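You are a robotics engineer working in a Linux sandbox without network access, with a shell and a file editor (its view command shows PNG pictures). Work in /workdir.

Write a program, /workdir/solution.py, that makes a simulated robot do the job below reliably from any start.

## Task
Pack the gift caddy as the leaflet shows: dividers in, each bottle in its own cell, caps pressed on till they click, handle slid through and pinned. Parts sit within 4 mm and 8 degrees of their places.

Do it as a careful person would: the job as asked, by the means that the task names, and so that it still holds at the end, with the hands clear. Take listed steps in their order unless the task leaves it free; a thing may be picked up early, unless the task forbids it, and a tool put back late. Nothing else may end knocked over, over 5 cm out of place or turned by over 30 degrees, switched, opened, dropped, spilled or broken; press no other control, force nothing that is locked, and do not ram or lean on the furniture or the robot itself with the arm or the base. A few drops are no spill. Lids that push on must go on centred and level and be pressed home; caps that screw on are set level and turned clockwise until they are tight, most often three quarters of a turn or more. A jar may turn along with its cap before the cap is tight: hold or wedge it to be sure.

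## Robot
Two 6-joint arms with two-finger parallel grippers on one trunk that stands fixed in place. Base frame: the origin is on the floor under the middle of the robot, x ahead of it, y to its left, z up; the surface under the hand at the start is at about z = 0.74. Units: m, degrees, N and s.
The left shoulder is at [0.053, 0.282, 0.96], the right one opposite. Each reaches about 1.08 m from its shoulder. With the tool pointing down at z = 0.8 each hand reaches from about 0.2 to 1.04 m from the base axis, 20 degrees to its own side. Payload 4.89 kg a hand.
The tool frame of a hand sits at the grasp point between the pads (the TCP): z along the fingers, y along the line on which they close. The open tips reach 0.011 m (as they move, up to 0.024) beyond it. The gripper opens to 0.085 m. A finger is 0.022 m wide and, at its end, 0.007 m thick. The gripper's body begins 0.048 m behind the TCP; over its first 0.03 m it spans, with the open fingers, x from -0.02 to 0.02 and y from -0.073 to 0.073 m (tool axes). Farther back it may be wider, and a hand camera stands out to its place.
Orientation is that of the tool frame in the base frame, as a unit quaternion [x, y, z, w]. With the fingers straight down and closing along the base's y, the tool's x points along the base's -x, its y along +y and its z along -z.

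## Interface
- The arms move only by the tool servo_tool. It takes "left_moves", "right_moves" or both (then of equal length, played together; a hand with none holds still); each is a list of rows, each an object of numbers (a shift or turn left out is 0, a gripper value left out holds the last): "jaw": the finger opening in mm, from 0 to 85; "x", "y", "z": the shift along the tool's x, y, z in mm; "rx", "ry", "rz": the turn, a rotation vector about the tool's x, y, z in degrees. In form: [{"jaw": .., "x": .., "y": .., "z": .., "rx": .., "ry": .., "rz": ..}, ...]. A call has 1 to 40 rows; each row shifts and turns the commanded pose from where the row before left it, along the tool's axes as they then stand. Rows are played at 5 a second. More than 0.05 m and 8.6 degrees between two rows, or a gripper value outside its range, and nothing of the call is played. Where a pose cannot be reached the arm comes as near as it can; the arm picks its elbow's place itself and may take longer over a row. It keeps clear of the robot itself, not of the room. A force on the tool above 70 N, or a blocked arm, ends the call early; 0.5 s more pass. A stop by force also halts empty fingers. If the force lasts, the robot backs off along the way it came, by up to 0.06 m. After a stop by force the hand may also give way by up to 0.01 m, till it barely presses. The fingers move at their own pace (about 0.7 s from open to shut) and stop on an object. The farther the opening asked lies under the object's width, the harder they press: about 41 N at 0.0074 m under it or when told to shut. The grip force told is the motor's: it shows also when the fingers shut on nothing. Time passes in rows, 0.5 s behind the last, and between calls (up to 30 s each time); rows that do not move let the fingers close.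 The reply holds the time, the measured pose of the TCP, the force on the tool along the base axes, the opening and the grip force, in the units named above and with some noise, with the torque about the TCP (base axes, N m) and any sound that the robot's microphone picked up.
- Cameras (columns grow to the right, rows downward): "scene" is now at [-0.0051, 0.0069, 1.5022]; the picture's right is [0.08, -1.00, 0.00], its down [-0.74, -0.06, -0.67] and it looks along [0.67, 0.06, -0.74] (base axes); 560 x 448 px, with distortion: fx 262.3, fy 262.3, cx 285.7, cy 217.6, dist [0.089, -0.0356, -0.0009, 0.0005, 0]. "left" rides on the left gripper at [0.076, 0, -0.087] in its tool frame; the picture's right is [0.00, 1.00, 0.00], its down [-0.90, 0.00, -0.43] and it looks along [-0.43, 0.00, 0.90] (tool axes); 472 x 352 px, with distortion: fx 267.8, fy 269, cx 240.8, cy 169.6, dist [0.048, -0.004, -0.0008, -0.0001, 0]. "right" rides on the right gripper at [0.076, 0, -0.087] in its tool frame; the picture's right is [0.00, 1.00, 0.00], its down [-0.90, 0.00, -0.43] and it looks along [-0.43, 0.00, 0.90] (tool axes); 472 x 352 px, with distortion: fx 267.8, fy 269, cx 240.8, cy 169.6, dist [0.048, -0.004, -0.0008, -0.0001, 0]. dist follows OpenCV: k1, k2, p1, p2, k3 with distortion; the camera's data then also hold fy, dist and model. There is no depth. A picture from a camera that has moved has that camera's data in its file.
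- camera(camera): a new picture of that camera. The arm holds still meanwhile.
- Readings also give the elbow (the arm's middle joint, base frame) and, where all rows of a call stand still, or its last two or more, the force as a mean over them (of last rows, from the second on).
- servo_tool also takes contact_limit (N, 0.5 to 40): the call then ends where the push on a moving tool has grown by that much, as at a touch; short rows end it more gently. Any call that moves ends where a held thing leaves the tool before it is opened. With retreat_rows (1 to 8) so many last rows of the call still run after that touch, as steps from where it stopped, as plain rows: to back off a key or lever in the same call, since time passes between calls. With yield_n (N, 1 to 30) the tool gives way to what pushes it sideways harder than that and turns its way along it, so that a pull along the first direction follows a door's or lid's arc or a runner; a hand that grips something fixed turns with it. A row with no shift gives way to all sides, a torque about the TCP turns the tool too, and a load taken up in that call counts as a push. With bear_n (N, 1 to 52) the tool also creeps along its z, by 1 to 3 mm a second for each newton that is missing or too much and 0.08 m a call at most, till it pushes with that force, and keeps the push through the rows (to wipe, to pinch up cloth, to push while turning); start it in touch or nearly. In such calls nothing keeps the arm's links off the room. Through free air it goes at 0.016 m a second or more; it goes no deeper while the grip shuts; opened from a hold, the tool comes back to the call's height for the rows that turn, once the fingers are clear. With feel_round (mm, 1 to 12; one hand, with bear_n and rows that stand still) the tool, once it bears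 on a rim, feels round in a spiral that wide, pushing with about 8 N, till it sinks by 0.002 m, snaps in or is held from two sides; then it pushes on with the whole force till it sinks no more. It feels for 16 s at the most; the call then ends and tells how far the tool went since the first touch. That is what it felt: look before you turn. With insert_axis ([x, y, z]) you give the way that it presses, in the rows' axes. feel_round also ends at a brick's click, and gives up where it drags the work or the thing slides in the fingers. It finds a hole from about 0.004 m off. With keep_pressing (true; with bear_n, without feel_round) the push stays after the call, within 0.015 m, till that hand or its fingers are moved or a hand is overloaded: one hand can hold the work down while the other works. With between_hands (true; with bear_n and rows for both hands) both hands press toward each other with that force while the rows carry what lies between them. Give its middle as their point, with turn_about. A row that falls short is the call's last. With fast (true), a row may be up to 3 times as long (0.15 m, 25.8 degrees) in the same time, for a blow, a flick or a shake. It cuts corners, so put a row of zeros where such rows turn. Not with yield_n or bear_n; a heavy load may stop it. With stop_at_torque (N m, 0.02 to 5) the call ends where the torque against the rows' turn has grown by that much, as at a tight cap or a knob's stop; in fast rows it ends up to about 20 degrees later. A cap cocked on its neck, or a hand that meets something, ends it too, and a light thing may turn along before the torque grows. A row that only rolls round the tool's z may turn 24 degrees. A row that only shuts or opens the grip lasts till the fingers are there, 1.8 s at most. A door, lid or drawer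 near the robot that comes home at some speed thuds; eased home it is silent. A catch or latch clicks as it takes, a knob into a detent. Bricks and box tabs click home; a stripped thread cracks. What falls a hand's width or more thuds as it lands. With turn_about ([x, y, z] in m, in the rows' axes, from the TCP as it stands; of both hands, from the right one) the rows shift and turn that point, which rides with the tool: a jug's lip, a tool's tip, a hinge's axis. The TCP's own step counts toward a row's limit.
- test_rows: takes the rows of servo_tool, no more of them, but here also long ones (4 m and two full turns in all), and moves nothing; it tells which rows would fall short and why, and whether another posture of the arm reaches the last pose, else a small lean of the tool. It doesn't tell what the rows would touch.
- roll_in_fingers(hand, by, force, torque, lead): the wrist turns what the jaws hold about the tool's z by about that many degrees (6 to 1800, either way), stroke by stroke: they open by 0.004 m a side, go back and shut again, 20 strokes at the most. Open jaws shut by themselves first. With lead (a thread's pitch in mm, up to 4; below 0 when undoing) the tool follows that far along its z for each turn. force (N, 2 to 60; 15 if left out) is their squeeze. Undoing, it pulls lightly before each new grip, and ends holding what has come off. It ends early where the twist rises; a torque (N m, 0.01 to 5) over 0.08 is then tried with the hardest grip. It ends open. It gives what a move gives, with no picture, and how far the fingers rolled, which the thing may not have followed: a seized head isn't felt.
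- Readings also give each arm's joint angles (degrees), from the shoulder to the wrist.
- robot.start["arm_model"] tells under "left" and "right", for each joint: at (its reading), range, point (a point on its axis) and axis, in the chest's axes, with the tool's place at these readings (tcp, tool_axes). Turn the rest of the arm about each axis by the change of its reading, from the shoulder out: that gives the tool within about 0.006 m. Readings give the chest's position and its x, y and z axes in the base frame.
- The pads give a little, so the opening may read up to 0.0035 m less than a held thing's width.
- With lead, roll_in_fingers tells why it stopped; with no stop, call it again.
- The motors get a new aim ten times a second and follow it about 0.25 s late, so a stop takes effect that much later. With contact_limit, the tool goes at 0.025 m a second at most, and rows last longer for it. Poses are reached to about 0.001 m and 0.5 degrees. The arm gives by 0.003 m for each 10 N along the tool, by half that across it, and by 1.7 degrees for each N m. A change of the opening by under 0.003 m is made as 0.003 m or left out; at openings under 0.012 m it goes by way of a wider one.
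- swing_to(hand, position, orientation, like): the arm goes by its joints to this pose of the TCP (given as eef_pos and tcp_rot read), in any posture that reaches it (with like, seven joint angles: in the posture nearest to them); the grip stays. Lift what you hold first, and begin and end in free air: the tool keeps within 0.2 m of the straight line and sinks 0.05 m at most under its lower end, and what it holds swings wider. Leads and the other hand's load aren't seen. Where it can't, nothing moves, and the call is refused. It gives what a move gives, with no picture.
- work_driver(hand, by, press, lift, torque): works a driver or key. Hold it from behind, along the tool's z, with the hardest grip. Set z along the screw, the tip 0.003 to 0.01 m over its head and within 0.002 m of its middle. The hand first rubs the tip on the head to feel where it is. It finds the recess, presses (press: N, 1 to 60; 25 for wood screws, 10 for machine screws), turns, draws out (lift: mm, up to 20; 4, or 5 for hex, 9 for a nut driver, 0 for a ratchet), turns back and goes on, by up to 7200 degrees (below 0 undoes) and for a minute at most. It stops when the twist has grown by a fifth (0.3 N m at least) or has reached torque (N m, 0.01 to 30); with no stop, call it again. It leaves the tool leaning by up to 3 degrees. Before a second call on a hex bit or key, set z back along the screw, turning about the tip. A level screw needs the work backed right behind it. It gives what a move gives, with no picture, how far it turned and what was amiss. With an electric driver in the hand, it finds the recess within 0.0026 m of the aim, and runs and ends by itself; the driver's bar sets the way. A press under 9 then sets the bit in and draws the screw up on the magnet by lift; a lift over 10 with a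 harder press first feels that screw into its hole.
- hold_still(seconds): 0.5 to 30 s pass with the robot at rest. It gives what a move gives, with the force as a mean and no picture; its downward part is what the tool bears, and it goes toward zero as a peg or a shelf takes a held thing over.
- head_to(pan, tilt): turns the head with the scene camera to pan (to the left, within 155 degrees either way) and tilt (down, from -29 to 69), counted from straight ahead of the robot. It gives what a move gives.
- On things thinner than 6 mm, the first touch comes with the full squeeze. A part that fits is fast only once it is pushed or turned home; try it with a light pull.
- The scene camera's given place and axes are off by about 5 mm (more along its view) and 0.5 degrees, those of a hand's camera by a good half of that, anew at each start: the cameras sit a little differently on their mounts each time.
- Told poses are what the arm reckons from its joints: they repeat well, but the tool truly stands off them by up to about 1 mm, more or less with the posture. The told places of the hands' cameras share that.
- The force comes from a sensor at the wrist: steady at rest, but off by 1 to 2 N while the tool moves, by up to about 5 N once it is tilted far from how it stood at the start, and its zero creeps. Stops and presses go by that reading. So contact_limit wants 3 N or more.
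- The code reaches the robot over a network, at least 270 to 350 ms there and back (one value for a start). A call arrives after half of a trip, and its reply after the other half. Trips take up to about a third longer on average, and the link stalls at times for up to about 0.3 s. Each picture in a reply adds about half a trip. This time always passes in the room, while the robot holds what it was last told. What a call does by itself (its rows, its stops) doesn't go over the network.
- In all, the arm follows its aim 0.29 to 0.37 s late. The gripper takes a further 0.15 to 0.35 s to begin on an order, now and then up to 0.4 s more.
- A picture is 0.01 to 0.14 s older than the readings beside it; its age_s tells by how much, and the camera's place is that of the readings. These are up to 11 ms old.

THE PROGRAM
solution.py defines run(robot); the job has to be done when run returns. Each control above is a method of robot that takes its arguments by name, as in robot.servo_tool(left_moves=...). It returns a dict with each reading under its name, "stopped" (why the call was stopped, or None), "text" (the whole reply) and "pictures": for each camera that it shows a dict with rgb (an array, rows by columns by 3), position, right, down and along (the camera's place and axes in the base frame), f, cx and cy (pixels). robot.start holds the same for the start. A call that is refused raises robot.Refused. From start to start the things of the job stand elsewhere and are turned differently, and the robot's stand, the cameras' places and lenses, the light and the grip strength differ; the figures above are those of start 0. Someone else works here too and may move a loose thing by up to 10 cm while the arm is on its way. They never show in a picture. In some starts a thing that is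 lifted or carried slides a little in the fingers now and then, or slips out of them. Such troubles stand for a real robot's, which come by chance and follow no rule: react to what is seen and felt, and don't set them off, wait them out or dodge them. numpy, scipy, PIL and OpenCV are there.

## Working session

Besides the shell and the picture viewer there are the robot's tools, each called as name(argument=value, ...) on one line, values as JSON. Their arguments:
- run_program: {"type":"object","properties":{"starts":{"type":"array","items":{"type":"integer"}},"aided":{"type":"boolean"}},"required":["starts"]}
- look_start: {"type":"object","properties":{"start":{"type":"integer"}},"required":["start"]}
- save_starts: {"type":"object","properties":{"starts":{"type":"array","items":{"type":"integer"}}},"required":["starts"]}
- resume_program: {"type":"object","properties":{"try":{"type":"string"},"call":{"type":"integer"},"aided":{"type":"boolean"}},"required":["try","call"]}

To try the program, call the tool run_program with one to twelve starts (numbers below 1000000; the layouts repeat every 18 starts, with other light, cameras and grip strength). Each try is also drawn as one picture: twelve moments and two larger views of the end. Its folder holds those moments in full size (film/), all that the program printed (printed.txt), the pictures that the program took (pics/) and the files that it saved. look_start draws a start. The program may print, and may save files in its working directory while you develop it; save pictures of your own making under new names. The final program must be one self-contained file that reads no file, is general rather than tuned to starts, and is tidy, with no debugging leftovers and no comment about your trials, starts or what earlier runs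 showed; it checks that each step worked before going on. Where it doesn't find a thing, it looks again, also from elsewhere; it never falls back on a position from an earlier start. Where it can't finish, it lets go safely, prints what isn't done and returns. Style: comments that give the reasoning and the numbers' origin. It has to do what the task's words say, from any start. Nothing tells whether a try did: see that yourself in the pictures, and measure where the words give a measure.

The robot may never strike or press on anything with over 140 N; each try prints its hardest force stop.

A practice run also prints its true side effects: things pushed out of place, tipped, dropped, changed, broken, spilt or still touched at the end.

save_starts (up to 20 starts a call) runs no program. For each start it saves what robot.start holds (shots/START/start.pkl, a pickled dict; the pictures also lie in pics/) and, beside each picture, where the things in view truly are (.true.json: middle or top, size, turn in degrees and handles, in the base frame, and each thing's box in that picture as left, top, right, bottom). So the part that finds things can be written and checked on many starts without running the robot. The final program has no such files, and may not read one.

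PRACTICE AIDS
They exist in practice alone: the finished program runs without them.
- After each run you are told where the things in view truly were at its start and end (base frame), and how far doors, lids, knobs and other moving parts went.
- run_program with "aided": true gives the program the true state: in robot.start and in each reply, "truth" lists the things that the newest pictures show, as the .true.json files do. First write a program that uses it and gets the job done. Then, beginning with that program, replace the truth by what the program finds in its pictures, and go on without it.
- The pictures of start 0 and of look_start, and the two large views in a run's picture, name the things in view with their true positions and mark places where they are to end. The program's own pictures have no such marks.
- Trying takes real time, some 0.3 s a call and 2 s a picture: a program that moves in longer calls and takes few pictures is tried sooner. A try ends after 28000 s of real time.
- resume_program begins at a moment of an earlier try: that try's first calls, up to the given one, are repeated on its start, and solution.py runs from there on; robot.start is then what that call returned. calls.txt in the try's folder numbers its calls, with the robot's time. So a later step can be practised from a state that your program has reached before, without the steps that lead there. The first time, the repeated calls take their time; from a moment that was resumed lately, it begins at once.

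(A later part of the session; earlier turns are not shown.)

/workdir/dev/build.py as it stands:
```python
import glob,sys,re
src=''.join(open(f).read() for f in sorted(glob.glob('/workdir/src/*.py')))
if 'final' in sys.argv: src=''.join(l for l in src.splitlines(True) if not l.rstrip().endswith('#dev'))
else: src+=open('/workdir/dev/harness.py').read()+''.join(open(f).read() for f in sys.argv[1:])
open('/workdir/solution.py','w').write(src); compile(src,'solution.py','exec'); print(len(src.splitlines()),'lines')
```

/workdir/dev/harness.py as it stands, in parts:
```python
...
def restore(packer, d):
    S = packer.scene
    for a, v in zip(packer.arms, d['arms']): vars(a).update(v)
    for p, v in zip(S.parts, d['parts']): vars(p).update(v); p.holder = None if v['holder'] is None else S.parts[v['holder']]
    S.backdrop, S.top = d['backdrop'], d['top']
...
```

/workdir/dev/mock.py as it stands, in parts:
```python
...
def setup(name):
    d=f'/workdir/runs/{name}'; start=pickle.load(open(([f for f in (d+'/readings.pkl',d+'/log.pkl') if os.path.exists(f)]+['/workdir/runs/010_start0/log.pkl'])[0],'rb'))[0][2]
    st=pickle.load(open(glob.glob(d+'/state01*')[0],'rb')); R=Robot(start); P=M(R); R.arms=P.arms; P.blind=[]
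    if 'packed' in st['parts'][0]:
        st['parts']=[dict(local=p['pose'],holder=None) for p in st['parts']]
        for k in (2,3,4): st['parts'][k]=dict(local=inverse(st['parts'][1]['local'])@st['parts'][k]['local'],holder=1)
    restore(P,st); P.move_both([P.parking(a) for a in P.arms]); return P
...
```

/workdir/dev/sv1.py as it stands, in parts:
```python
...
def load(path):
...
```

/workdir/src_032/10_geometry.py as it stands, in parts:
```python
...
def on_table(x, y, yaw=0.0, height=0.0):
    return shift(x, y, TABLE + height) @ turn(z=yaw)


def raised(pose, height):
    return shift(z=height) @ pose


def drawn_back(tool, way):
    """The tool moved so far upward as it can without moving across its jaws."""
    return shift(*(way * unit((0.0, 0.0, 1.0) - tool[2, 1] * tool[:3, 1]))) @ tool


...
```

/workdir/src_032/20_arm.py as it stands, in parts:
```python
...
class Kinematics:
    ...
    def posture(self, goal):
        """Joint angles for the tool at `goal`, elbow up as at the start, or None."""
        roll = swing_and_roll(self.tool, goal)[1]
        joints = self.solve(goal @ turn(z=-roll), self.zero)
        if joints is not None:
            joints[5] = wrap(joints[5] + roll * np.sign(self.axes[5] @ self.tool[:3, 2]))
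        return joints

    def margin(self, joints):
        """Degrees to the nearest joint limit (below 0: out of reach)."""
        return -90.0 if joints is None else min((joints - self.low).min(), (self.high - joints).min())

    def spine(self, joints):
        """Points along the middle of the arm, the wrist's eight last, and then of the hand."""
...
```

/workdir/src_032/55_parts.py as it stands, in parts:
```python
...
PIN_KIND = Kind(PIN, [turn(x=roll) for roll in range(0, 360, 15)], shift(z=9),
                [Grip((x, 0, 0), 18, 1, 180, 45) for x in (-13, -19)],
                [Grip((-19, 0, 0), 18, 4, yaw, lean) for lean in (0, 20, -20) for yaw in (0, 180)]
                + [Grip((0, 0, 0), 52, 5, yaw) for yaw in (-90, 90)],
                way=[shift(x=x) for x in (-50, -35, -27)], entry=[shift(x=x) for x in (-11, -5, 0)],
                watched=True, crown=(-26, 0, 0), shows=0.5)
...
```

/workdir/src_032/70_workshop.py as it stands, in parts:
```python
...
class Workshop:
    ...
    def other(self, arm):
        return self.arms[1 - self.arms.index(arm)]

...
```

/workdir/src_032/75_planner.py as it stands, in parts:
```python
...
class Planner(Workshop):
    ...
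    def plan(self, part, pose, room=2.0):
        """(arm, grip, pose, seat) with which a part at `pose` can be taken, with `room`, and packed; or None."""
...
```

run_program(starts=[92,93,94,95,96,97,98,99,100,101,102,109])

```text
start 92: the program ran to its end; ended at 1034 s after 481 calls; force stops 0; side effects: none; picture: runs/032_start92/film.png
truly, at the start (base frame, m): gift caddy middle [0.536, 0.078, 0.825], turned 1.0 degrees; long divider middle [0.545, 0.299, 0.771], turned -101.0 degrees; short divider middle [0.511, 0.306, 0.771], turned -101.0 degrees; short divider middle [0.476, 0.312, 0.771], turned -101.0 degrees; purple soy miniature middle [0.485, -0.034, 0.802], turned -113.0 degrees; red chilli oil miniature middle [0.681, -0.103, 0.802], turned 46.0 degrees; yellow sesame oil miniature middle [0.806, 0.099, 0.802], turned -80.0 degrees; blue vinegar miniature middle [0.672, -0.343, 0.802], turned -136.0 degrees; green pepper oil miniature middle [0.774, -0.235, 0.802], turned -79.0 degrees; white rice wine miniature middle [0.594, -0.029, 0.802], turned -63.0 degrees; caddy handle middle [0.676, 0.263, 0.748], turned 55.0 degrees; handle pin middle [0.67, 0.073, 0.749], turned 50.0 degrees; gift cap middle [0.709, -0.039, 0.75], turned -117.0 degrees; gift cap middle [0.513, -0.127, 0.75], turned 13.0 degrees; gift cap middle [0.605, -0.186, 0.75], turned -85.0 degrees; gift cap middle [0.715, -0.28, 0.75], turned -167.0 degrees
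truly, at the end (base frame, m): gift caddy middle [0.551, 0.092, 0.825], turned -75.0 degrees; short divider middle [0.545, 0.114, 0.773], turned 15.0 degrees; short divider middle [0.556, 0.069, 0.773], turned 15.0 degrees; purple soy miniature middle [0.517, 0.129, 0.81], turned -23.0 degrees; red chilli oil miniature middle [0.528, 0.085, 0.81], turned 17.0 degrees; yellow sesame oil miniature middle [0.54, 0.043, 0.81], turned 40.0 degrees; blue vinegar miniature middle [0.562, 0.143, 0.81], turned 163.0 degrees; green pepper oil miniature middle [0.573, 0.097, 0.81], turned -154.0 degrees; white rice wine miniature middle [0.585, 0.054, 0.81], turned -104.0 degrees; caddy handle middle [0.551, 0.093, 0.891], turned -75.0 degrees; handle pin middle [0.572, 0.011, 0.903], turned -153.0 degrees; gift cap middle [0.517, 0.129, 0.865], turned -17.0 degrees; gift cap middle [0.528, 0.085, 0.865], turned -93.0 degrees; gift cap middle [0.585, 0.054, 0.865], turned -161.0 degrees; gift cap middle [0.54, 0.043, 0.865], turned 26.0 degrees; gift cap middle [0.562, 0.143, 0.865], turned 45.0 degrees
Setback: the cap slipped out of the fingers.
Setback: a cap lies the other way round.
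The caddy is packed.

start 93: the program ran to its end; ended at 925 s after 393 calls; force stops 0; side effects: none; picture: runs/032_start93/film.png
truly, at the start (base frame, m): gift caddy middle [0.747, 0.221, 0.825], turned -101.0 degrees; long divider middle [0.644, 0.481, 0.771], turned -78.0 degrees; short divider middle [0.61, 0.473, 0.771], turned -78.0 degrees; short divider middle [0.575, 0.466, 0.771], turned -78.0 degrees; purple soy miniature middle [0.617, 0.18, 0.802], turned 108.0 degrees; red chilli oil miniature middle [0.716, -0.115, 0.802], turned -83.0 degrees; yellow sesame oil miniature middle [0.914, -0.117, 0.802], turned -38.0 degrees; blue vinegar miniature middle [0.644, 0.05, 0.802], turned -172.0 degrees; green pepper oil miniature middle [0.598, -0.129, 0.802], turned 124.0 degrees; white rice wine miniature middle [0.542, 0.065, 0.802], turned -82.0 degrees; caddy handle middle [0.748, 0.516, 0.748], turned -103.0 degrees; handle pin middle [0.621, 0.29, 0.749], turned -94.0 degrees; gift cap middle [0.672, -0.187, 0.75], turned 140.0 degrees; gift cap middle [0.721, -0.199, 0.75], turned 61.0 degrees; gift cap middle [0.667, -0.242, 0.75], turned -19.0 degrees; gift cap middle [0.78, -0.02, 0.75], turned -129.0 degrees
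truly, at the end (base frame, m): gift caddy middle [0.626, -0.043, 0.825], turned -30.0 degrees; long divider middle [0.626, -0.043, 0.773], turned -29.0 degrees; short divider middle [0.646, -0.055, 0.773], turned -120.0 degrees; short divider middle [0.606, -0.032, 0.773], turned -120.0 degrees; purple soy miniature middle [0.574, -0.04, 0.81], turned 62.0 degrees; red chilli oil miniature middle [0.615, -0.063, 0.81], turned -156.0 degrees; yellow sesame oil miniature middle [0.654, -0.085, 0.81], turned -113.0 degrees; blue vinegar miniature middle [0.599, -0.001, 0.81], turned 173.0 degrees; green pepper oil miniature middle [0.637, -0.022, 0.81], turned -20.0 degrees; white rice wine miniature middle [0.679, -0.045, 0.81], turned -96.0 degrees; caddy handle middle [0.625, -0.043, 0.891], turned -30.0 degrees; handle pin middle [0.699, -0.085, 0.903], turned -114.0 degrees; gift cap middle [0.654, -0.085, 0.865], turned 99.0 degrees; gift cap middle [0.615, -0.063, 0.865], turned 1.0 degrees; gift cap middle [0.574, -0.04, 0.865], turned -108.0 degrees; gift cap middle [0.637, -0.022, 0.865], turned 83.0 degrees
The caddy is packed.

start 94: the program ran to its end; ended at 876 s after 371 calls; force stops 0; side effects: none; picture: runs/032_start94/film.png
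truly, at the start (base frame, m): gift caddy middle [0.718, 0.099, 0.825], turned -33.0 degrees; long divider middle [0.538, 0.318, 0.771], turned -96.0 degrees; short divider middle [0.503, 0.322, 0.771], turned -96.0 degrees; short divider middle [0.468, 0.326, 0.771], turned -96.0 degrees; purple soy miniature middle [0.62, -0.192, 0.802], turned 147.0 degrees; red chilli oil miniature middle [0.522, -0.283, 0.802], turned 54.0 degrees; yellow sesame oil miniature middle [0.512, 0.119, 0.802], turned 173.0 degrees; blue vinegar miniature middle [0.612, -0.337, 0.802], turned 177.0 degrees; green pepper oil miniature middle [0.693, -0.107, 0.802], turned 81.0 degrees; white rice wine miniature middle [0.556, -0.094, 0.802], turned 24.0 degrees; caddy handle middle [0.796, 0.435, 0.748], turned -109.0 degrees; handle pin middle [0.609, 0.241, 0.749], turned -16.0 degrees; gift cap middle [0.698, -0.318, 0.75], turned 110.0 degrees; gift cap middle [0.571, 0.004, 0.75], turned -96.0 degrees; gift cap middle [0.816, -0.18, 0.75], turned 137.0 degrees; gift cap middle [0.615, -0.103, 0.75], turned 83.0 degrees
truly, at the end (base frame, m): gift caddy middle [0.718, 0.099, 0.825], turned -32.0 degrees; purple soy miniature middle [0.666, 0.104, 0.81], turned -79.0 degrees; red chilli oil miniature middle [0.706, 0.079, 0.81], turned -23.0 degrees; yellow sesame oil miniature middle [0.746, 0.056, 0.81], turned 156.0 degrees; green pepper oil miniature middle [0.73, 0.119, 0.81], turned -101.0 degrees; white rice wine miniature middle [0.769, 0.096, 0.81], turned 173.0 degrees; caddy handle middle [0.717, 0.101, 0.891], turned -32.0 degrees; handle pin middle [0.789, 0.056, 0.903], turned 6.0 degrees; gift cap middle [0.666, 0.104, 0.865], turned -86.0 degrees; gift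 cap middle [0.746, 0.056, 0.865], turned 81.0 degrees; gift cap middle [0.706, 0.079, 0.865], turned -2.0 degrees; gift cap middle [0.769, 0.096, 0.865], turned -162.0 degrees; divider holder middle [0.503, 0.322, 0.75], turned -96.0 degrees
The caddy is packed.

start 95: the program ran to its end; ended at 884 s after 371 calls; force stops 0; side effects: none; picture: runs/032_start95/film.png
truly, at the start (base frame, m): gift caddy middle [0.55, 0.187, 0.825], turned -160.0 degrees; long divider middle [0.568, 0.438, 0.771], turned -106.0 degrees; short divider middle [0.534, 0.448, 0.771], turned -106.0 degrees; short divider middle [0.501, 0.457, 0.771], turned -106.0 degrees; purple soy miniature middle [0.741, -0.128, 0.802], turned -129.0 degrees; red chilli oil miniature middle [0.508, -0.097, 0.802], turned -71.0 degrees; yellow sesame oil miniature middle [0.816, 0.197, 0.802], turned 105.0 degrees; blue vinegar miniature middle [0.563, -0.287, 0.802], turned -156.0 degrees; green pepper oil miniature middle [0.751, 0.027, 0.802], turned -149.0 degrees; white rice wine miniature middle [0.734, 0.208, 0.802], turned 180.0 degrees; caddy handle middle [0.726, 0.418, 0.748], turned -60.0 degrees; handle pin middle [0.446, 0.499, 0.749], turned -22.0 degrees; gift cap middle [0.478, 0.302, 0.75], turned 100.0 degrees; gift cap middle [0.589, 0.065, 0.75], turned 147.0 degrees; gift cap middle [0.499, -0.024, 0.75], turned -59.0 degrees; gift cap middle [0.75, -0.206, 0.75], turned -89.0 degrees
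truly, at the end (base frame, m): gift caddy middle [0.55, 0.181, 0.825], turned -135.0 degrees; purple soy miniature middle [0.566, 0.23, 0.81], turned -99.0 degrees; red chilli oil miniature middle [0.533, 0.197, 0.81], turned 15.0 degrees; yellow sesame oil miniature middle [0.5, 0.165, 0.81], turned 165.0 degrees; blue vinegar miniature middle [0.6, 0.198, 0.81], turned -92.0 degrees; green pepper oil miniature middle [0.567, 0.164, 0.81], turned -104.0 degrees; white rice wine miniature middle [0.535, 0.131, 0.81], turned -149.0 degrees; caddy handle middle [0.551, 0.182, 0.891], turned -135.0 degrees; handle pin middle [0.492, 0.121, 0.903], turned -42.0 degrees; gift cap middle [0.567, 0.164, 0.865], turned -49.0 degrees; gift cap middle [0.6, 0.198, 0.865], turned 72.0 degrees; gift cap middle [0.566, 0.23, 0.865], turned 137.0 degrees; gift cap middle [0.5, 0.165, 0.865], turned -44.0 degrees; gift cap middle [0.535, 0.131, 0.865], turned -76.0 degrees; gift cap middle [0.533, 0.197, 0.865], turned -144.0 degrees; divider holder middle [0.534, 0.448, 0.75], turned -106.0 degrees
The caddy is packed.

start 96: the program ran to its end; ended at 892 s after 374 calls; force stops 0; side effects: none; picture: runs/032_start96/film.png
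truly, at the start (base frame, m): gift caddy middle [0.668, 0.062, 0.825], turned -15.0 degrees; long divider middle [0.679, 0.323, 0.771], turned -95.0 degrees; short divider middle [0.644, 0.327, 0.771], turned -95.0 degrees; short divider middle [0.609, 0.33, 0.771], turned -95.0 degrees; purple soy miniature middle [0.823, -0.133, 0.802], turned 125.0 degrees; red chilli oil miniature middle [0.548, -0.168, 0.802], turned 73.0 degrees; yellow sesame oil miniature middle [0.532, 0.039, 0.802], turned 135.0 degrees; blue vinegar miniature middle [0.809, -0.064, 0.802], turned 109.0 degrees; green pepper oil miniature middle [0.458, -0.097, 0.802], turned -92.0 degrees; white rice wine miniature middle [0.48, -0.266, 0.802], turned 92.0 degrees; caddy handle middle [0.777, 0.285, 0.748], turned -80.0 degrees; handle pin middle [0.814, 0.154, 0.749], turned 86.0 degrees; gift cap middle [0.479, 0.165, 0.75], turned -26.0 degrees; gift cap middle [0.451, -0.154, 0.75], turned 76.0 degrees; gift cap middle [0.691, -0.091, 0.75], turned 122.0 degrees; gift cap middle [0.554, 0.187, 0.75], turned -87.0 degrees
truly, at the end (base frame, m): gift caddy middle [0.668, 0.062, 0.825], turned -15.0 degrees; purple soy miniature middle [0.616, 0.052, 0.81], turned -85.0 degrees; red chilli oil miniature middle [0.663, 0.041, 0.81], turned 103.0 degrees; yellow sesame oil miniature middle [0.706, 0.028, 0.81], turned 135.0 degrees; blue vinegar miniature middle [0.628, 0.097, 0.81], turned 109.0 degrees; green pepper oil miniature middle [0.675, 0.085, 0.81], turned -108.0 degrees; white rice wine miniature middle [0.718, 0.073, 0.81], turned -117.0 degrees; caddy handle middle [0.666, 0.063, 0.891], turned -16.0 degrees; handle pin middle [0.748, 0.04, 0.903], turned 170.0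 degrees; gift cap middle [0.628, 0.097, 0.865], turned -21.0 degrees; gift cap middle [0.718, 0.073, 0.865], turned -119.0 degrees; gift cap middle [0.663, 0.041, 0.865], turned 153.0 degrees; gift cap middle [0.616, 0.052, 0.865], turned -177.0 degrees; gift cap middle [0.706, 0.028, 0.865], turned -73.0 degrees; gift cap middle [0.675, 0.085, 0.865], turned -69.0 degrees; divider holder middle [0.644, 0.327, 0.75], turned -95.0 degrees
The caddy is packed.

start 97: the program ran to its end; ended at 930 s after 412 calls; force stops 0; side effects: none; picture: runs/032_start97/film.png
truly, at the start (base frame, m): gift caddy middle [0.881, -0.169, 0.825], turned -11.0 degrees; long divider middle [0.657, 0.335, 0.771], turned -109.0 degrees; short divider middle [0.624, 0.346, 0.771], turned -109.0 degrees; short divider middle [0.591, 0.358, 0.771], turned -109.0 degrees; purple soy miniature middle [0.896, 0.053, 0.802], turned 22.0 degrees; red chilli oil miniature middle [0.825, -0.329, 0.802], turned 110.0 degrees; yellow sesame oil miniature middle [0.605, 0.105, 0.802], turned 171.0 degrees; blue vinegar miniature middle [0.555, -0.16, 0.802], turned 119.0 degrees; green pepper oil miniature middle [0.89, -0.059, 0.802], turned -150.0 degrees; white rice wine miniature middle [0.732, -0.226, 0.802], turned -63.0 degrees; caddy handle middle [0.788, 0.438, 0.748], turned -108.0 degrees; handle pin middle [0.903, 0.452, 0.749], turned 1.0 degrees; gift cap middle [0.603, 0.004, 0.75], turned 158.0 degrees; gift cap middle [0.763, 0.02, 0.75], turned 88.0 degrees; gift cap middle [0.621, 0.176, 0.75], turned -178.0 degrees; gift cap middle [0.716, 0.036, 0.75], turned 129.0 degrees
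truly, at the end (base frame, m): gift caddy middle [0.697, -0.059, 0.825], turned -20.0 degrees; short divider middle [0.676, -0.051, 0.773], turned -110.0 degrees; short divider middle [0.719, -0.067, 0.773], turned 70.0 degrees; purple soy miniature middle [0.647, -0.065, 0.81], turned 137.0 degrees; red chilli oil miniature middle [0.689, -0.082, 0.81], turned 135.0 degrees; yellow sesame oil miniature middle [0.733, -0.096, 0.81], turned 166.0 degrees; white rice wine miniature middle [0.749, -0.054, 0.81], turned -98.0 degrees; caddy handle middle [0.695, -0.058, 0.891], turned -20.0 degrees; handle pin middle [0.774, -0.087, 0.903], turned -21.0 degrees; gift cap middle [0.689, -0.082, 0.865], turned -26.0 degrees; gift cap middle [0.749, -0.054, 0.865], turned 175.0 degrees; gift cap middle [0.733, -0.096, 0.865], turned -170.0 degrees; gift cap middle [0.661, -0.021, 0.865], turned 95.0 degrees; gift cap middle [0.647, -0.065, 0.865], turned 35.0 degrees; gift cap middle [0.705, -0.036, 0.865], turned 16.0 degrees; divider holder middle [0.624, 0.346, 0.75], turned -109.0 degrees
Setback: the caddy is not where it was.
The caddy is packed.

start 98: the program ran to its end; ended at 1142 s after 554 calls; force stops 0; side effects: none; picture: runs/032_start98/film.png
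truly, at the start (base frame, m): gift caddy middle [0.606, 0.238, 0.825], turned -99.0 degrees; long divider middle [0.595, 0.45, 0.771], turned -113.0 degrees; short divider middle [0.563, 0.464, 0.771], turned -113.0 degrees; short divider middle [0.53, 0.477, 0.771], turned -113.0 degrees; purple soy miniature middle [0.712, -0.046, 0.802], turned -3.0 degrees; red chilli oil miniature middle [0.697, -0.175, 0.802], turned -115.0 degrees; yellow sesame oil miniature middle [0.787, -0.28, 0.802], turned 118.0 degrees; blue vinegar miniature middle [0.612, -0.013, 0.802], turned 43.0 degrees; green pepper oil miniature middle [0.802, 0.061, 0.802], turned 138.0 degrees; white rice wine miniature middle [0.787, 0.198, 0.802], turned -14.0 degrees; caddy handle middle [0.766, 0.425, 0.748], turned 117.0 degrees; handle pin middle [0.477, 0.169, 0.749], turned -66.0 degrees; gift cap middle [0.555, -0.251, 0.75], turned -118.0 degrees; gift cap middle [0.545, 0.079, 0.75], turned -77.0 degrees; gift cap middle [0.46, 0.061, 0.75], turned 138.0 degrees; gift cap middle [0.761, -0.181, 0.75], turned 39.0 degrees
truly, at the end (base frame, m): gift caddy middle [0.625, 0.151, 0.825], turned -31.0 degrees; short divider middle [0.644, 0.139, 0.773], turned 59.0 degrees; short divider middle [0.605, 0.163, 0.773], turned 59.0 degrees; purple soy miniature middle [0.572, 0.156, 0.81], turned 131.0 degrees; red chilli oil miniature middle [0.612, 0.132, 0.81], turned -14.0 degrees; yellow sesame oil miniature middle [0.651, 0.108, 0.81], turned 103.0 degrees; blue vinegar miniature middle [0.597, 0.195, 0.81], turned 27.0 degrees; green pepper oil miniature middle [0.636, 0.171, 0.81], turned 122.0 degrees; white rice wine miniature middle [0.677, 0.149, 0.81], turned -60.0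 degrees; caddy handle middle [0.624, 0.153, 0.891], turned -31.0 degrees; handle pin middle [0.477, 0.166, 0.749], turned -165.0 degrees; gift cap middle [0.612, 0.132, 0.865], turned -16.0 degrees; gift cap middle [0.636, 0.171, 0.865], turned -152.0 degrees; gift cap middle [0.597, 0.195, 0.865], turned 122.0 degrees; gift cap middle [0.651, 0.108, 0.865], turned 38.0 degrees; gift cap middle [0.677, 0.149, 0.865], turned 59.0 degrees
Setback: the long divider slipped out of the fingers.
Setback: the right arm has no free way.
Setback: the right arm has no free way.
Setback: the right arm has no free way.
Setback: the right arm has no free way.
Setback: the right arm has no free way.
Setback: the right arm has no free way.
Giving up, as a step failed 6 times.
Not packed: pin.

start 99: the program ran to its end; ended at 990 s after 443 calls; force stops 0; side effects: none; picture: runs/032_start99/film.png
truly, at the start (base frame, m): gift caddy middle [0.807, 0.12, 0.825], turned 76.0 degrees; long divider middle [0.593, 0.459, 0.771], turned -98.0 degrees; short divider middle [0.558, 0.464, 0.771], turned -98.0 degrees; short divider middle [0.523, 0.469, 0.771], turned -98.0 degrees; purple soy miniature middle [0.724, 0.298, 0.802], turned -3.0 degrees; red chilli oil miniature middle [0.768, -0.118, 0.802], turned 170.0 degrees; yellow sesame oil miniature middle [0.539, 0.022, 0.802], turned -159.0 degrees; blue vinegar miniature middle [0.948, -0.058, 0.802], turned 66.0 degrees; green pepper oil miniature middle [0.61, 0.184, 0.802], turned 75.0 degrees; white rice wine miniature middle [0.655, -0.205, 0.802], turned -136.0 degrees; caddy handle middle [0.786, 0.432, 0.748], turned 85.0 degrees; handle pin middle [0.681, 0.4, 0.749], turned 108.0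 degrees; gift cap middle [0.573, -0.179, 0.75], turned 112.0 degrees; gift cap middle [0.692, -0.069, 0.75], turned -24.0 degrees; gift cap middle [0.596, 0.3, 0.75], turned 57.0 degrees; gift cap middle [0.543, 0.279, 0.75], turned -81.0 degrees
truly, at the end (base frame, m): gift caddy middle [0.714, 0.028, 0.825], turned -15.0 degrees; purple soy miniature middle [0.664, 0.016, 0.81], turned -33.0 degrees; red chilli oil miniature middle [0.709, 0.006, 0.81], turned -160.0 degrees; yellow sesame oil miniature middle [0.753, -0.008, 0.81], turned -158.0 degrees; caddy handle middle [0.712, 0.028, 0.891], turned -15.0 degrees; handle pin middle [0.794, 0.006, 0.903], turned -15.0 degrees; gift cap middle [0.676, 0.063, 0.865], turned -74.0 degrees; gift cap middle [0.709, 0.006, 0.865], turned -69.0 degrees; gift cap middle [0.664, 0.016, 0.865], turned -168.0 degrees; gift cap middle [0.764, 0.038, 0.865], turned -98.0 degrees; gift cap middle [0.72, 0.051, 0.865], turned 128.0 degrees; gift cap middle [0.753, -0.008, 0.865], turned 139.0 degrees; divider holder middle [0.558, 0.464, 0.75], turned -98.0 degrees
Setback: the long divider slipped out of the fingers.
Setback: the left hand was stopped: stopped in row 1 (left hand): the held thing left the tool; the commanded pose is now the measured one.
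Setback: the fingers missed the cap.
The caddy is packed.

start 100: the program ran to its end; ended at 910 s after 391 calls; force stops 0; side effects: none; picture: runs/032_start100/film.png
truly, at the start (base frame, m): gift caddy middle [0.763, 0.052, 0.825], turned -100.0 degrees; long divider middle [0.699, 0.347, 0.771], turned -83.0 degrees; short divider middle [0.664, 0.343, 0.771], turned -83.0 degrees; short divider middle [0.629, 0.338, 0.771], turned -83.0 degrees; purple soy miniature middle [0.957, 0.071, 0.802], turned -34.0 degrees; red chilli oil miniature middle [0.721, -0.083, 0.802], turned 2.0 degrees; yellow sesame oil miniature middle [0.657, -0.194, 0.802], turned 174.0 degrees; blue vinegar miniature middle [0.57, -0.345, 0.802], turned -109.0 degrees; green pepper oil miniature middle [0.779, -0.199, 0.802], turned -176.0 degrees; white rice wine miniature middle [0.616, -0.027, 0.802], turned -157.0 degrees; caddy handle middle [0.897, 0.239, 0.748], turned -153.0 degrees; handle pin middle [0.554, 0.364, 0.749], turned -32.0 degrees; gift cap middle [0.795, -0.115, 0.75], turned 31.0 degrees; gift cap middle [0.937, -0.171, 0.75], turned 7.0 degrees; gift cap middle [0.574, -0.134, 0.75], turned 5.0 degrees; gift cap middle [0.598, 0.091, 0.75], turned 60.0 degrees
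truly, at the end (base frame, m): gift caddy middle [0.684, 0.076, 0.825], turned -76.0 degrees; short divider middle [0.679, 0.098, 0.773], turned 14.0 degrees; short divider middle [0.69, 0.054, 0.773], turned -166.0 degrees; purple soy miniature middle [0.652, 0.115, 0.81], turned 25.0 degrees; red chilli oil miniature middle [0.661, 0.071, 0.81], turned -134.0 degrees; yellow sesame oil miniature middle [0.673, 0.026, 0.81], turned 112.0 degrees; blue vinegar miniature middle [0.696, 0.128, 0.81], turned 11.0 degrees; green pepper oil miniature middle [0.707, 0.082, 0.81], turned 108.0 degrees; white rice wine miniature middle [0.717, 0.037, 0.81], turned -69.0 degrees; caddy handle middle [0.684, 0.078, 0.891], turned -76.0 degrees; handle pin middle [0.705, -0.005, 0.903], turned 165.0 degrees; gift cap middle [0.673, 0.026, 0.865], turned -152.0 degrees; gift cap middle [0.661, 0.071, 0.865], turned 80.0 degrees; gift cap middle [0.696, 0.128, 0.865], turned 125.0 degrees; gift cap middle [0.707, 0.082, 0.865], turned 164.0 degrees; gift cap middle [0.652, 0.115, 0.865], turned -20.0 degrees
The caddy is packed.

start 101: the program ran to its end; ended at 913 s after 380 calls; force stops 0; side effects: none; picture: runs/032_start101/film.png
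truly, at the start (base frame, m): gift caddy middle [0.83, 0.193, 0.825], turned -91.0 degrees; long divider middle [0.668, 0.309, 0.771], turned -124.0 degrees; short divider middle [0.639, 0.328, 0.771], turned -124.0 degrees; short divider middle [0.61, 0.348, 0.771], turned -124.0 degrees; purple soy miniature middle [0.641, -0.064, 0.802], turned 164.0 degrees; red chilli oil miniature middle [0.722, -0.219, 0.802], turned 135.0 degrees; yellow sesame oil miniature middle [0.71, 0.169, 0.802], turned 22.0 degrees; blue vinegar miniature middle [0.911, -0.174, 0.802], turned -172.0 degrees; green pepper oil miniature middle [0.638, 0.113, 0.802], turned 170.0 degrees; white rice wine miniature middle [0.712, -0.142, 0.802], turned 174.0 degrees; caddy handle middle [0.852, 0.471, 0.748], turned 84.0 degrees; handle pin middle [0.697, 0.012, 0.749], turned -58.0 degrees; gift cap middle [0.534, -0.074, 0.75], turned 3.0 degrees; gift cap middle [0.505, 0.087, 0.75], turned -68.0 degrees; gift cap middle [0.828, -0.211, 0.75], turned -51.0 degrees; gift cap middle [0.636, -0.208, 0.75], turned 52.0 degrees
truly, at the end (base frame, m): gift caddy middle [0.551, -0.21, 0.825], turned -91.0 degrees; short divider middle [0.551, -0.187, 0.773], turned -1.0 degrees; short divider middle [0.55, -0.233, 0.773], turned -1.0 degrees; purple soy miniature middle [0.529, -0.163, 0.81], turned -122.0 degrees; red chilli oil miniature middle [0.527, -0.209, 0.81], turned 180.0 degrees; yellow sesame oil miniature middle [0.528, -0.256, 0.81], turned -55.0 degrees; blue vinegar miniature middle [0.574, -0.163, 0.81], turned 112.0 degrees; green pepper oil miniature middle [0.575, -0.211, 0.81], turned 79.0 degrees; white rice wine miniature middle [0.574, -0.256, 0.81], turned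 68.0 degrees; caddy handle middle [0.551, -0.208, 0.891], turned -91.0 degrees; handle pin middle [0.549, -0.293, 0.903], turned 101.0 degrees; gift cap middle [0.529, -0.163, 0.865], turned 2.0 degrees; gift cap middle [0.575, -0.211, 0.865], turned 157.0 degrees; gift cap middle [0.574, -0.256, 0.865], turned 38.0 degrees; gift cap middle [0.527, -0.209, 0.865], turned 116.0 degrees; gift cap middle [0.574, -0.163, 0.865], turned 85.0 degrees
The caddy is packed.

start 102: the program ran to its end; ended at 929 s after 397 calls; force stops 0; side effects: none; picture: runs/032_start102/film.png
truly, at the start (base frame, m): gift caddy middle [0.658, 0.219, 0.825], turned 140.0 degrees; long divider middle [0.566, 0.438, 0.771], turned -90.0 degrees; short divider middle [0.531, 0.438, 0.771], turned -90.0 degrees; short divider middle [0.496, 0.438, 0.771], turned -90.0 degrees; purple soy miniature middle [0.636, -0.104, 0.802], turned -139.0 degrees; red chilli oil miniature middle [0.667, 0.073, 0.802], turned -42.0 degrees; yellow sesame oil miniature middle [0.561, -0.012, 0.802], turned -55.0 degrees; blue vinegar miniature middle [0.734, -0.008, 0.802], turned 84.0 degrees; green pepper oil miniature middle [0.745, -0.112, 0.802], turned 83.0 degrees; white rice wine miniature middle [0.556, -0.195, 0.802], turned 94.0 degrees; caddy handle middle [0.691, 0.481, 0.748], turned 128.0 degrees; handle pin middle [0.444, 0.071, 0.749], turned -146.0 degrees; gift cap middle [0.658, -0.21, 0.75], turned 120.0 degrees; gift cap middle [0.84, 0.15, 0.75], turned -26.0 degrees; gift cap middle [0.541, -0.145, 0.75], turned -6.0 degrees; gift cap middle [0.504, 0.186, 0.75], turned -59.0 degrees
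truly, at the end (base frame, m): gift caddy middle [0.596, 0.149, 0.825], turned -120.0 degrees; long divider middle [0.596, 0.149, 0.773], turned 60.0 degrees; short divider middle [0.608, 0.169, 0.773], turned -30.0 degrees; short divider middle [0.585, 0.129, 0.773], turned 150.0 degrees; purple soy miniature middle [0.599, 0.201, 0.81], turned -94.0 degrees; red chilli oil miniature middle [0.576, 0.162, 0.81], turned 63.0 degrees; yellow sesame oil miniature middle [0.553, 0.122, 0.81], turned -160.0 degrees; blue vinegar miniature middle [0.641, 0.178, 0.81], turned -22.0 degrees; green pepper oil miniature middle [0.616, 0.138, 0.81], turned 142.0 degrees; white rice wine miniature middle [0.593, 0.098, 0.81], turned 140.0 degrees; caddy handle middle [0.596, 0.151, 0.891], turned -120.0 degrees; handle pin middle [0.554, 0.078, 0.903], turned 151.0 degrees; gift cap middle [0.576, 0.162, 0.865], turned -136.0 degrees; gift cap middle [0.616, 0.138, 0.865], turned -178.0 degrees; gift cap middle [0.599, 0.201, 0.865], turned -123.0 degrees; gift cap middle [0.641, 0.178, 0.865], turned 29.0 degrees
Setback: the fingers missed the cap.
The caddy is packed.

start 109: the program ran to its end; ended at 1014 s after 429 calls; force stops 0; side effects: none; picture: runs/032_start109/film.png
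truly, at the start (base frame, m): gift caddy middle [0.879, -0.045, 0.825], turned 167.0 degrees; long divider middle [0.7, 0.488, 0.771], turned -85.0 degrees; short divider middle [0.665, 0.485, 0.771], turned -85.0 degrees; short divider middle [0.63, 0.482, 0.771], turned -85.0 degrees; purple soy miniature middle [0.907, 0.133, 0.802], turned -71.0 degrees; red chilli oil miniature middle [0.896, -0.259, 0.802], turned 67.0 degrees; yellow sesame oil miniature middle [0.617, -0.119, 0.802], turned -125.0 degrees; blue vinegar miniature middle [0.659, 0.12, 0.802], turned -28.0 degrees; green pepper oil miniature middle [1.032, -0.142, 0.802], turned -118.0 degrees; white rice wine miniature middle [0.871, 0.207, 0.802], turned 48.0 degrees; caddy handle middle [0.915, 0.562, 0.748], turned 115.0 degrees; handle pin middle [0.55, 0.497, 0.749], turned 154.0 degrees; gift cap middle [0.699, 0.229, 0.75], turned -154.0 degrees; gift cap middle [0.734, -0.154, 0.75], turned 95.0 degrees; gift cap middle [0.718, 0.014, 0.75], turned -97.0 degrees; gift cap middle [0.76, -0.293, 0.75], turned 32.0 degrees
truly, at the end (base frame, m): gift caddy middle [0.579, 0.18, 0.825], turned -91.0 degrees; purple soy miniature middle [0.556, 0.228, 0.81], turned 93.0 degrees; red chilli oil miniature middle [0.556, 0.18, 0.81], turned 21.0 degrees; yellow sesame oil miniature middle [0.555, 0.134, 0.81], turned 160.0 degrees; blue vinegar miniature middle [0.603, 0.226, 0.81], turned 166.0 degrees; green pepper oil miniature middle [0.602, 0.18, 0.81], turned -74.0 degrees; white rice wine miniature middle [0.6, 0.135, 0.81], turned 123.0 degrees; caddy handle middle [0.58, 0.183, 0.891], turned -91.0 degrees; handle pin middle [0.579, 0.097, 0.903], turned -86.0 degrees; gift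 cap middle [0.555, 0.134, 0.865], turned -64.0 degrees; gift cap middle [0.556, 0.18, 0.865], turned -131.0 degrees; gift cap middle [0.6, 0.135, 0.865], turned -11.0 degrees; gift cap middle [0.556, 0.228, 0.865], turned -74.0 degrees; gift cap middle [0.602, 0.18, 0.865], turned 42.0 degrees; gift cap middle [0.603, 0.226, 0.865], turned -149.0 degrees; divider holder middle [0.664, 0.485, 0.75], turned -85.0 degrees
Setback: the fingers missed the pin.
The caddy is packed.
```

```bash
cd /workdir; python3 dev/rep.py 032; grep -A60 "=== step 19" runs/032_start98/log.txt | grep -v " fit" | cut -c1-150 | head -30; echo; grep -B14 -A6 "TROUBLE the left hand was stopped" runs/032_start99/log.txt | cut -c1-150; echo;  grep -B8 -A0 "TROUBLE the fingers missed" runs/032_start{99,102,109}/log.txt -h | cut -c1-150
```

```text
032_start100 settle: +cap +caddy | handle: ends[-38,-14,-10,-4,-1] hold[-3,0,-2,0,0,0] +handle
032_start101 settle: +caddy | b2: seat[[-1.4,-0.1,2.4]] | c0: ends[3,3] | c2: seat[[0.7,-0.4,-2.0]] | c4: hold[-2,0,2,0,3,0] | handle: ends[-38,-1] | pin: +pin
032_start102 settle: +caddy | b0: seat[[-0.6,1.7,0.2]] | c1: !!fingers missed the cap | handle: ends[-38,0]
032_start109 settle: +blue +caddy | b2: seat[[0.3,2.2,0.0]] | handle: ends[-40,-1] | pin: ends[-11,-10,-10,-10,0] hold[1,0,2,0,0,0] felt blind +pin !!fingers missed the pin
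032_start92 settle: +caddy | b1: hold[0,0,5,0,2,0] | b2: seat[[-1.8,0.4,2.9]] | c2: seat[[0.3,0.1,-2.3]] | c4: !!cap slipped out of the fin !!p lies the other way round | c5: +cap +cap | handle: ends[-38,-1] +handle | pin: +pin
032_start93 settle: +green +red +caddy | long: seat[[2.4,-0.4,-0.1]] hold[-2,0,0,0,2,0] | short1: ends[44,20,11] hold[1,0,0,0,-4,0] | b1: hold[0,0,5,0,0,0] | b2: seat[[-0.7,1.3,2.2]] | c2: seat[[1.0,-0.1,-2.1]] | handle: ends[-38,-1]
032_start94 handle: ends[-38,-1] | pin: +pin
032_start95 settle: +caddy | short1: hold[0,0,1,0,-3,0] | c1: hold[-2,0,-1,0,1,0] | handle: ends[-38,-1]
032_start96 b0: seat[[-1.8,-0.4,-0.6]] | b3: seat[[1.8,0.8,-0.2]] | c5: seat[[1.8,-0.2,-0.9]] | handle: ends[-37,-1] | pin: +pin
032_start97 settle: +caddy | long: hold[-2,0,2,0,5,0] !!caddy is not where it was | short2: ends[43,10] hold[0,0,0,0,-4,0] | b2: seat[[0.8,-0.7,1.7]] | c2: seat[[1.6,0.3,-1.8]] hold[-2,0,1,0,2,0] | c5: hold[-2,0,2,0,4,0] | handle: ends[-39,-12,-10,-2]
032_start98 settle: +caddy | long: seat[[1.7,-0.5,11.3],[-2.2,-2.2,-1.4]] PRESS !!long divider slipped out o | b2: seat[[-1.2,1.0,1.9]] | c2: seat[[1.2,-0.1,-2.0]] | handle: ends[-38,2] seat[[-1.7,0.2,-0.5],[-0.7,-0.2,-0.3]] PRESS | pin: blind +pin !!right arm has no free way !!right arm has no free way !!right arm has no free way !!right arm has no free way !!right
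032_start99 settle: +caddy | long: seat[[2.1,-0.3,0.3]] !!long divider slipped out o !!left hand was stopped: sto | short2: hold[1,0,2,0,-5,0] | b0: seat[[-0.3,0.7,1.7]] | c0: seat[[0.8,0.0,-2.0]] !!fingers missed the cap | handle: ends[-38,0] | pin: ends[-10,0]
[412 943s] === step 19
[412 943s] plan pin 2.0 None
[412 943s] plan pin 2.0 None
[412 943s] plan pin 10.0 right
[412 943s] relocate pin [475. 165.] -75 left
[412 943s]   travel right [ 450. -490. 1080.] room 40 h 185 False [0. 0.]
[413 950s]   travel left [453.2 157.7 828.7] room 40 h 185 False [0. 0.]
[418 960s]   grasp [ 0.  -0.1 -0.5 -0.1 -0.1  0.2] w 18.0 [ 2.2 -1.1  0.4]
[419 962s]   travel left [468.2 190.5 789.1] room 14 h 320 True [-200.    0.]
[421 967s]     hold vs grip [-0.4  0.   0.3 -0.  -0.1 -0. ]
[422 971s]    stop left stopped in row 15 (left hand): the force on the tool changed by as much as  [-0.4 -1.5  0.3]
[422 971s]   down [ 0.7 -0.   0.2 -0.1 -0.2 -0.2] [-0.4 -1.5  0.3]
[425 975s] plan pin 10.0 right
[425 975s]   travel left [ 450.  490. 1080.] room 17 h 185 False [0. 0.]
[426 980s]   travel right [467.8 199.8 825.9] room 4 h 320 True [-200.    0.]
[426 980s] TROUBLE the right arm has no free way
[429 980s]   travel left [ 450.  490. 1080.] room 40 h 0 False [0. 0.]
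[429 980s]   travel right [ 450. -490. 1080.] room 40 h 0 False [0. 0.]
[451 1010s] survey: missing []
[451 1010s] plan pin 10.0 right
[451 1010s]   travel right [467.1 199.7 825.9] room -1 h 320 True [-200.    0.]
[451 1010s] TROUBLE the right arm has no free way
[454 1010s]   travel left [ 450.  490. 1080.] room 40 h 0 False [0. 0.]
[454 1010s]   travel right [ 450. -490. 1080.] room 40 h 0 False [0. 0.]
[476 1042s] survey: missing []
[476 1042s] plan pin 10.0 right
[476 1042s]   travel right [467.  199.5 825.9] room -1 h 320 True [-200.    0.]
[476 1042s] TROUBLE the right arm has no free way
[479 1042s]   travel left [ 450.  490. 1080.] room 40 h 0 False [0. 0.]
[479 1042s]   travel right [ 450. -490. 1080.] room 40 h 0 False [0. 0.]

[31 77s]    stop left stopped in row 14 (left hand): the force on the tool changed by as much as  [ 0.4 -0.4 -2.3]
[31 77s]   down [ 0.9 -0.6  0.2 -0.2 -0.2  0.1] [ 0.4 -0.4 -2.3]
[34 81s]     fit151 caddy 0.95/496 moved [-0.1 -0.2  0.   0.   0.   0. ] spread [0.1 0.1 0.  0.  0.  0.1]
[34 81s] === step 2
[34 81s] plan long divider 7.9 left
[34 81s]   travel left [586.7 419.9 859.6] room 36 h 185 True [0. 0.]
[36 86s]     fit152 rack 1.00/95 moved [-0.1 -0.   0.   0.   0.  -0. ] spread [0.1 0.1 0.  0.  0.  0.1]
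[36 86s]     fit153 long divider 0.92/182 moved [-0.1  0.1  0.   0.   0.   0.1] spread [0.3 0.1 0.  0.  0.  0.1]
[39 92s]   grasp [ 0.3 -0.3 -0.3  0.2  0.2 -0.3] w 4.1 [-0.5  0.4  0.6]
[40 94s] TROUBLE the long divider slipped out of the fingers
[43 94s]   travel left [ 450.  490. 1080.] room 20 h 185 False [0. 0.]
[43 94s]   travel right [ 450. -490. 1080.] room 40 h 0 False [0. 0.]
[43 94s]   travel left [ 450.  490. 1080.] room 20 h 185 False [0. 0.]
[44 97s]    stop left stopped in row 1 (left hand): the held thing left the tool; the commanded p [ 0.1 -0.4 -0.9]
[44 97s] TROUBLE the left hand was stopped: stopped in row 1 (left hand): the held thing left the tool; the commanded pose is now the measured one
[47 97s]   travel left [ 450.  490. 1080.] room 23 h 185 False [0. 0.]
[47 97s]   travel right [ 450. -490. 1080.] room 40 h 0 False [0. 0.]
[47 97s]   travel left [ 450.  490. 1080.] room 23 h 185 False [0. 0.]
[70 129s]     fit154 caddy 0.94/1944 moved [ 0.2 -0.4  0.   0.   0.   0. ] spread [0.1 0.1 0.  0.  0.  0.1]
[70 129s]     fit155 rack 0.95/556 moved [ 0.3 -0.3  0.   0.   0.   0.1] spread [0.1 0.1 0.  0.  0.  0.1]
[70 129s]     fit156 blue bottle 0.90/1402 moved [-0.1  0.   0.   0.   0.   0. ] spread [0.1 0.1 0.  0.  0.  0. ]

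[226 507s]   seated yellow bottle [-0.  -1.3  1.   0.   0.   0. ]
[226 507s] === step 12
[226 507s] plan cap 7.3 right
[226 507s] plan cap 7.3 right
[226 507s]   travel right [ 573.1 -178.5  827.1] room 21 h 185 False [0. 0.]
[228 512s]     fit276 cap 0.96/154 moved [-0.4 -0.5  0.   0.   0.   0. ] spread [0.1 0.1 0.  0.  0.  0. ]
[228 512s]    cap end 1 169.73723602294922 169.43694305419922
[231 519s]   grasp [ 0.4 -0.1  0.1  0.3  0.3  0.3] w 0.0 [0.3 0.  0.6]
[232 521s] TROUBLE the fingers missed the cap
--
[209 495s]   press 0.6 [-3.9  1.5 21.7] True
[210 498s] === step 13
[210 498s] plan cap 7.3 left
[210 498s] plan cap 7.3 left
[210 498s]   travel left [840.4 149.8 827.1] room 18 h 230 False [0. 0.]
[212 502s]     fit262 cap 0.96/153 moved [-0.5 -0.5  0.   0.   0.   0. ] spread [0.1 0.1 0.  0.  0.  0. ]
[212 502s]    cap end 1 186.947021484375 185.86653900146484
[215 509s]   grasp [-0.1  0.2 -0.  -0.1 -0.5  0.1] w 0.0 [-0.5 -0.2 -0.6]
[216 511s] TROUBLE the fingers missed the cap
--
[357 866s]     fit318 handle 0.96/467 moved [15.1  0.1 -0.4 -0.  -0.  -0. ] spread [0.1 0.1 0.1 0.  0.  0. ]
[357 866s]   seated handle [-0.4  0.1 -0.4 -0.  -0.  -0. ]
[357 866s] === step 19
[357 866s] plan pin 6.6 left
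[357 866s]   travel right [ 450. -490. 1080.] room 11 h 320 True [-200.    0.]
[358 873s]   travel left [563.6 524.2 825.9] room 34 h 185 False [0. 0.]
[360 877s]     fit319 pin 0.91/180 moved [ 0.  -0.3  0.   0.   0.  -1.4] spread [0.1 0.1 0.  0.  0.  0.3]
[363 884s]   grasp [-0.1 -0.6  0.4  0.1 -0.4 -0.1] w 0.0 [ 4.  -0.5  3.1]
[364 886s] TROUBLE the fingers missed the pin
```

```bash
cd /workdir/dev && cat > m6.py <<'E'
from mock import *
P=setup('032_start98'); st=pickle.load(open(glob.glob('/workdir/runs/032_start98/state19*')[0],'rb')); restore(P,st)
pin=P.scene.pin; pin.pose=on_table(477,166,-75)@PIN_KIND.rest
arm,grip,pose,seat=P.plan(pin,pin.pose); goal=drawn_back(pose@grip.pose,60); o=P.other(arm)
for g in (pose@grip.pose,goal,raised(goal,100),raised(goal,200)):
    j=arm.kinematics.posture(g); links,hand=arm.kinematics.spine(j); ol,oh=o.kinematics.spine(o.joints)
    print(j,arm.kinematics.margin(j),'trunk',np.hypot(*links[-8:,:2].T).min()-260,'guard',cdist(np.r_[links,hand],ol).min()-130,cdist(links,oh).min()-130)
print(goal[:3,2])
E
python3 m6.py
```

```text
[ 56.3  69.5  37.9  73.9 122.1 -38.9] 29.85845173496587 trunk 219.72524209303873 guard 120.02994557346781 64.89197362053966
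[ 56.3  66.   35.9  68.5 122.1 -38.9] 27.91397363818669 trunk 219.33270697302544 guard 134.2484210589464 25.529881441580557
[ 56.3  63.5  26.2  56.3 122.1 -38.9] 18.232730049386905 trunk 219.7194353422185 guard 92.84767553423731 0.13123069832491296Traceback (most recent call last):
  File "/workdir/dev/m6.py", line 6, in <module>
    j=arm.kinematics.posture(g); links,hand=arm.kinematics.spine(j); ol,oh=o.kinematics.spine(o.joints)
                                            ~~~~~~~~~~~~~~~~~~~~^^^
  File "/workdir/solution.py", line 169, in spine
    tool, axes, points = self.forward(joints)
                         ~~~~~~~~~~~~^^^^^^^^
  File "/workdir/solution.py", line 131, in forward
    for axis, point, angle in zip(self.axes, self.points, joints - self.zero):
                                                          ~~~~~~~^~~~~~~~~~~
TypeError: unsupported operand type(s) for -: 'NoneType' and 'float'
```

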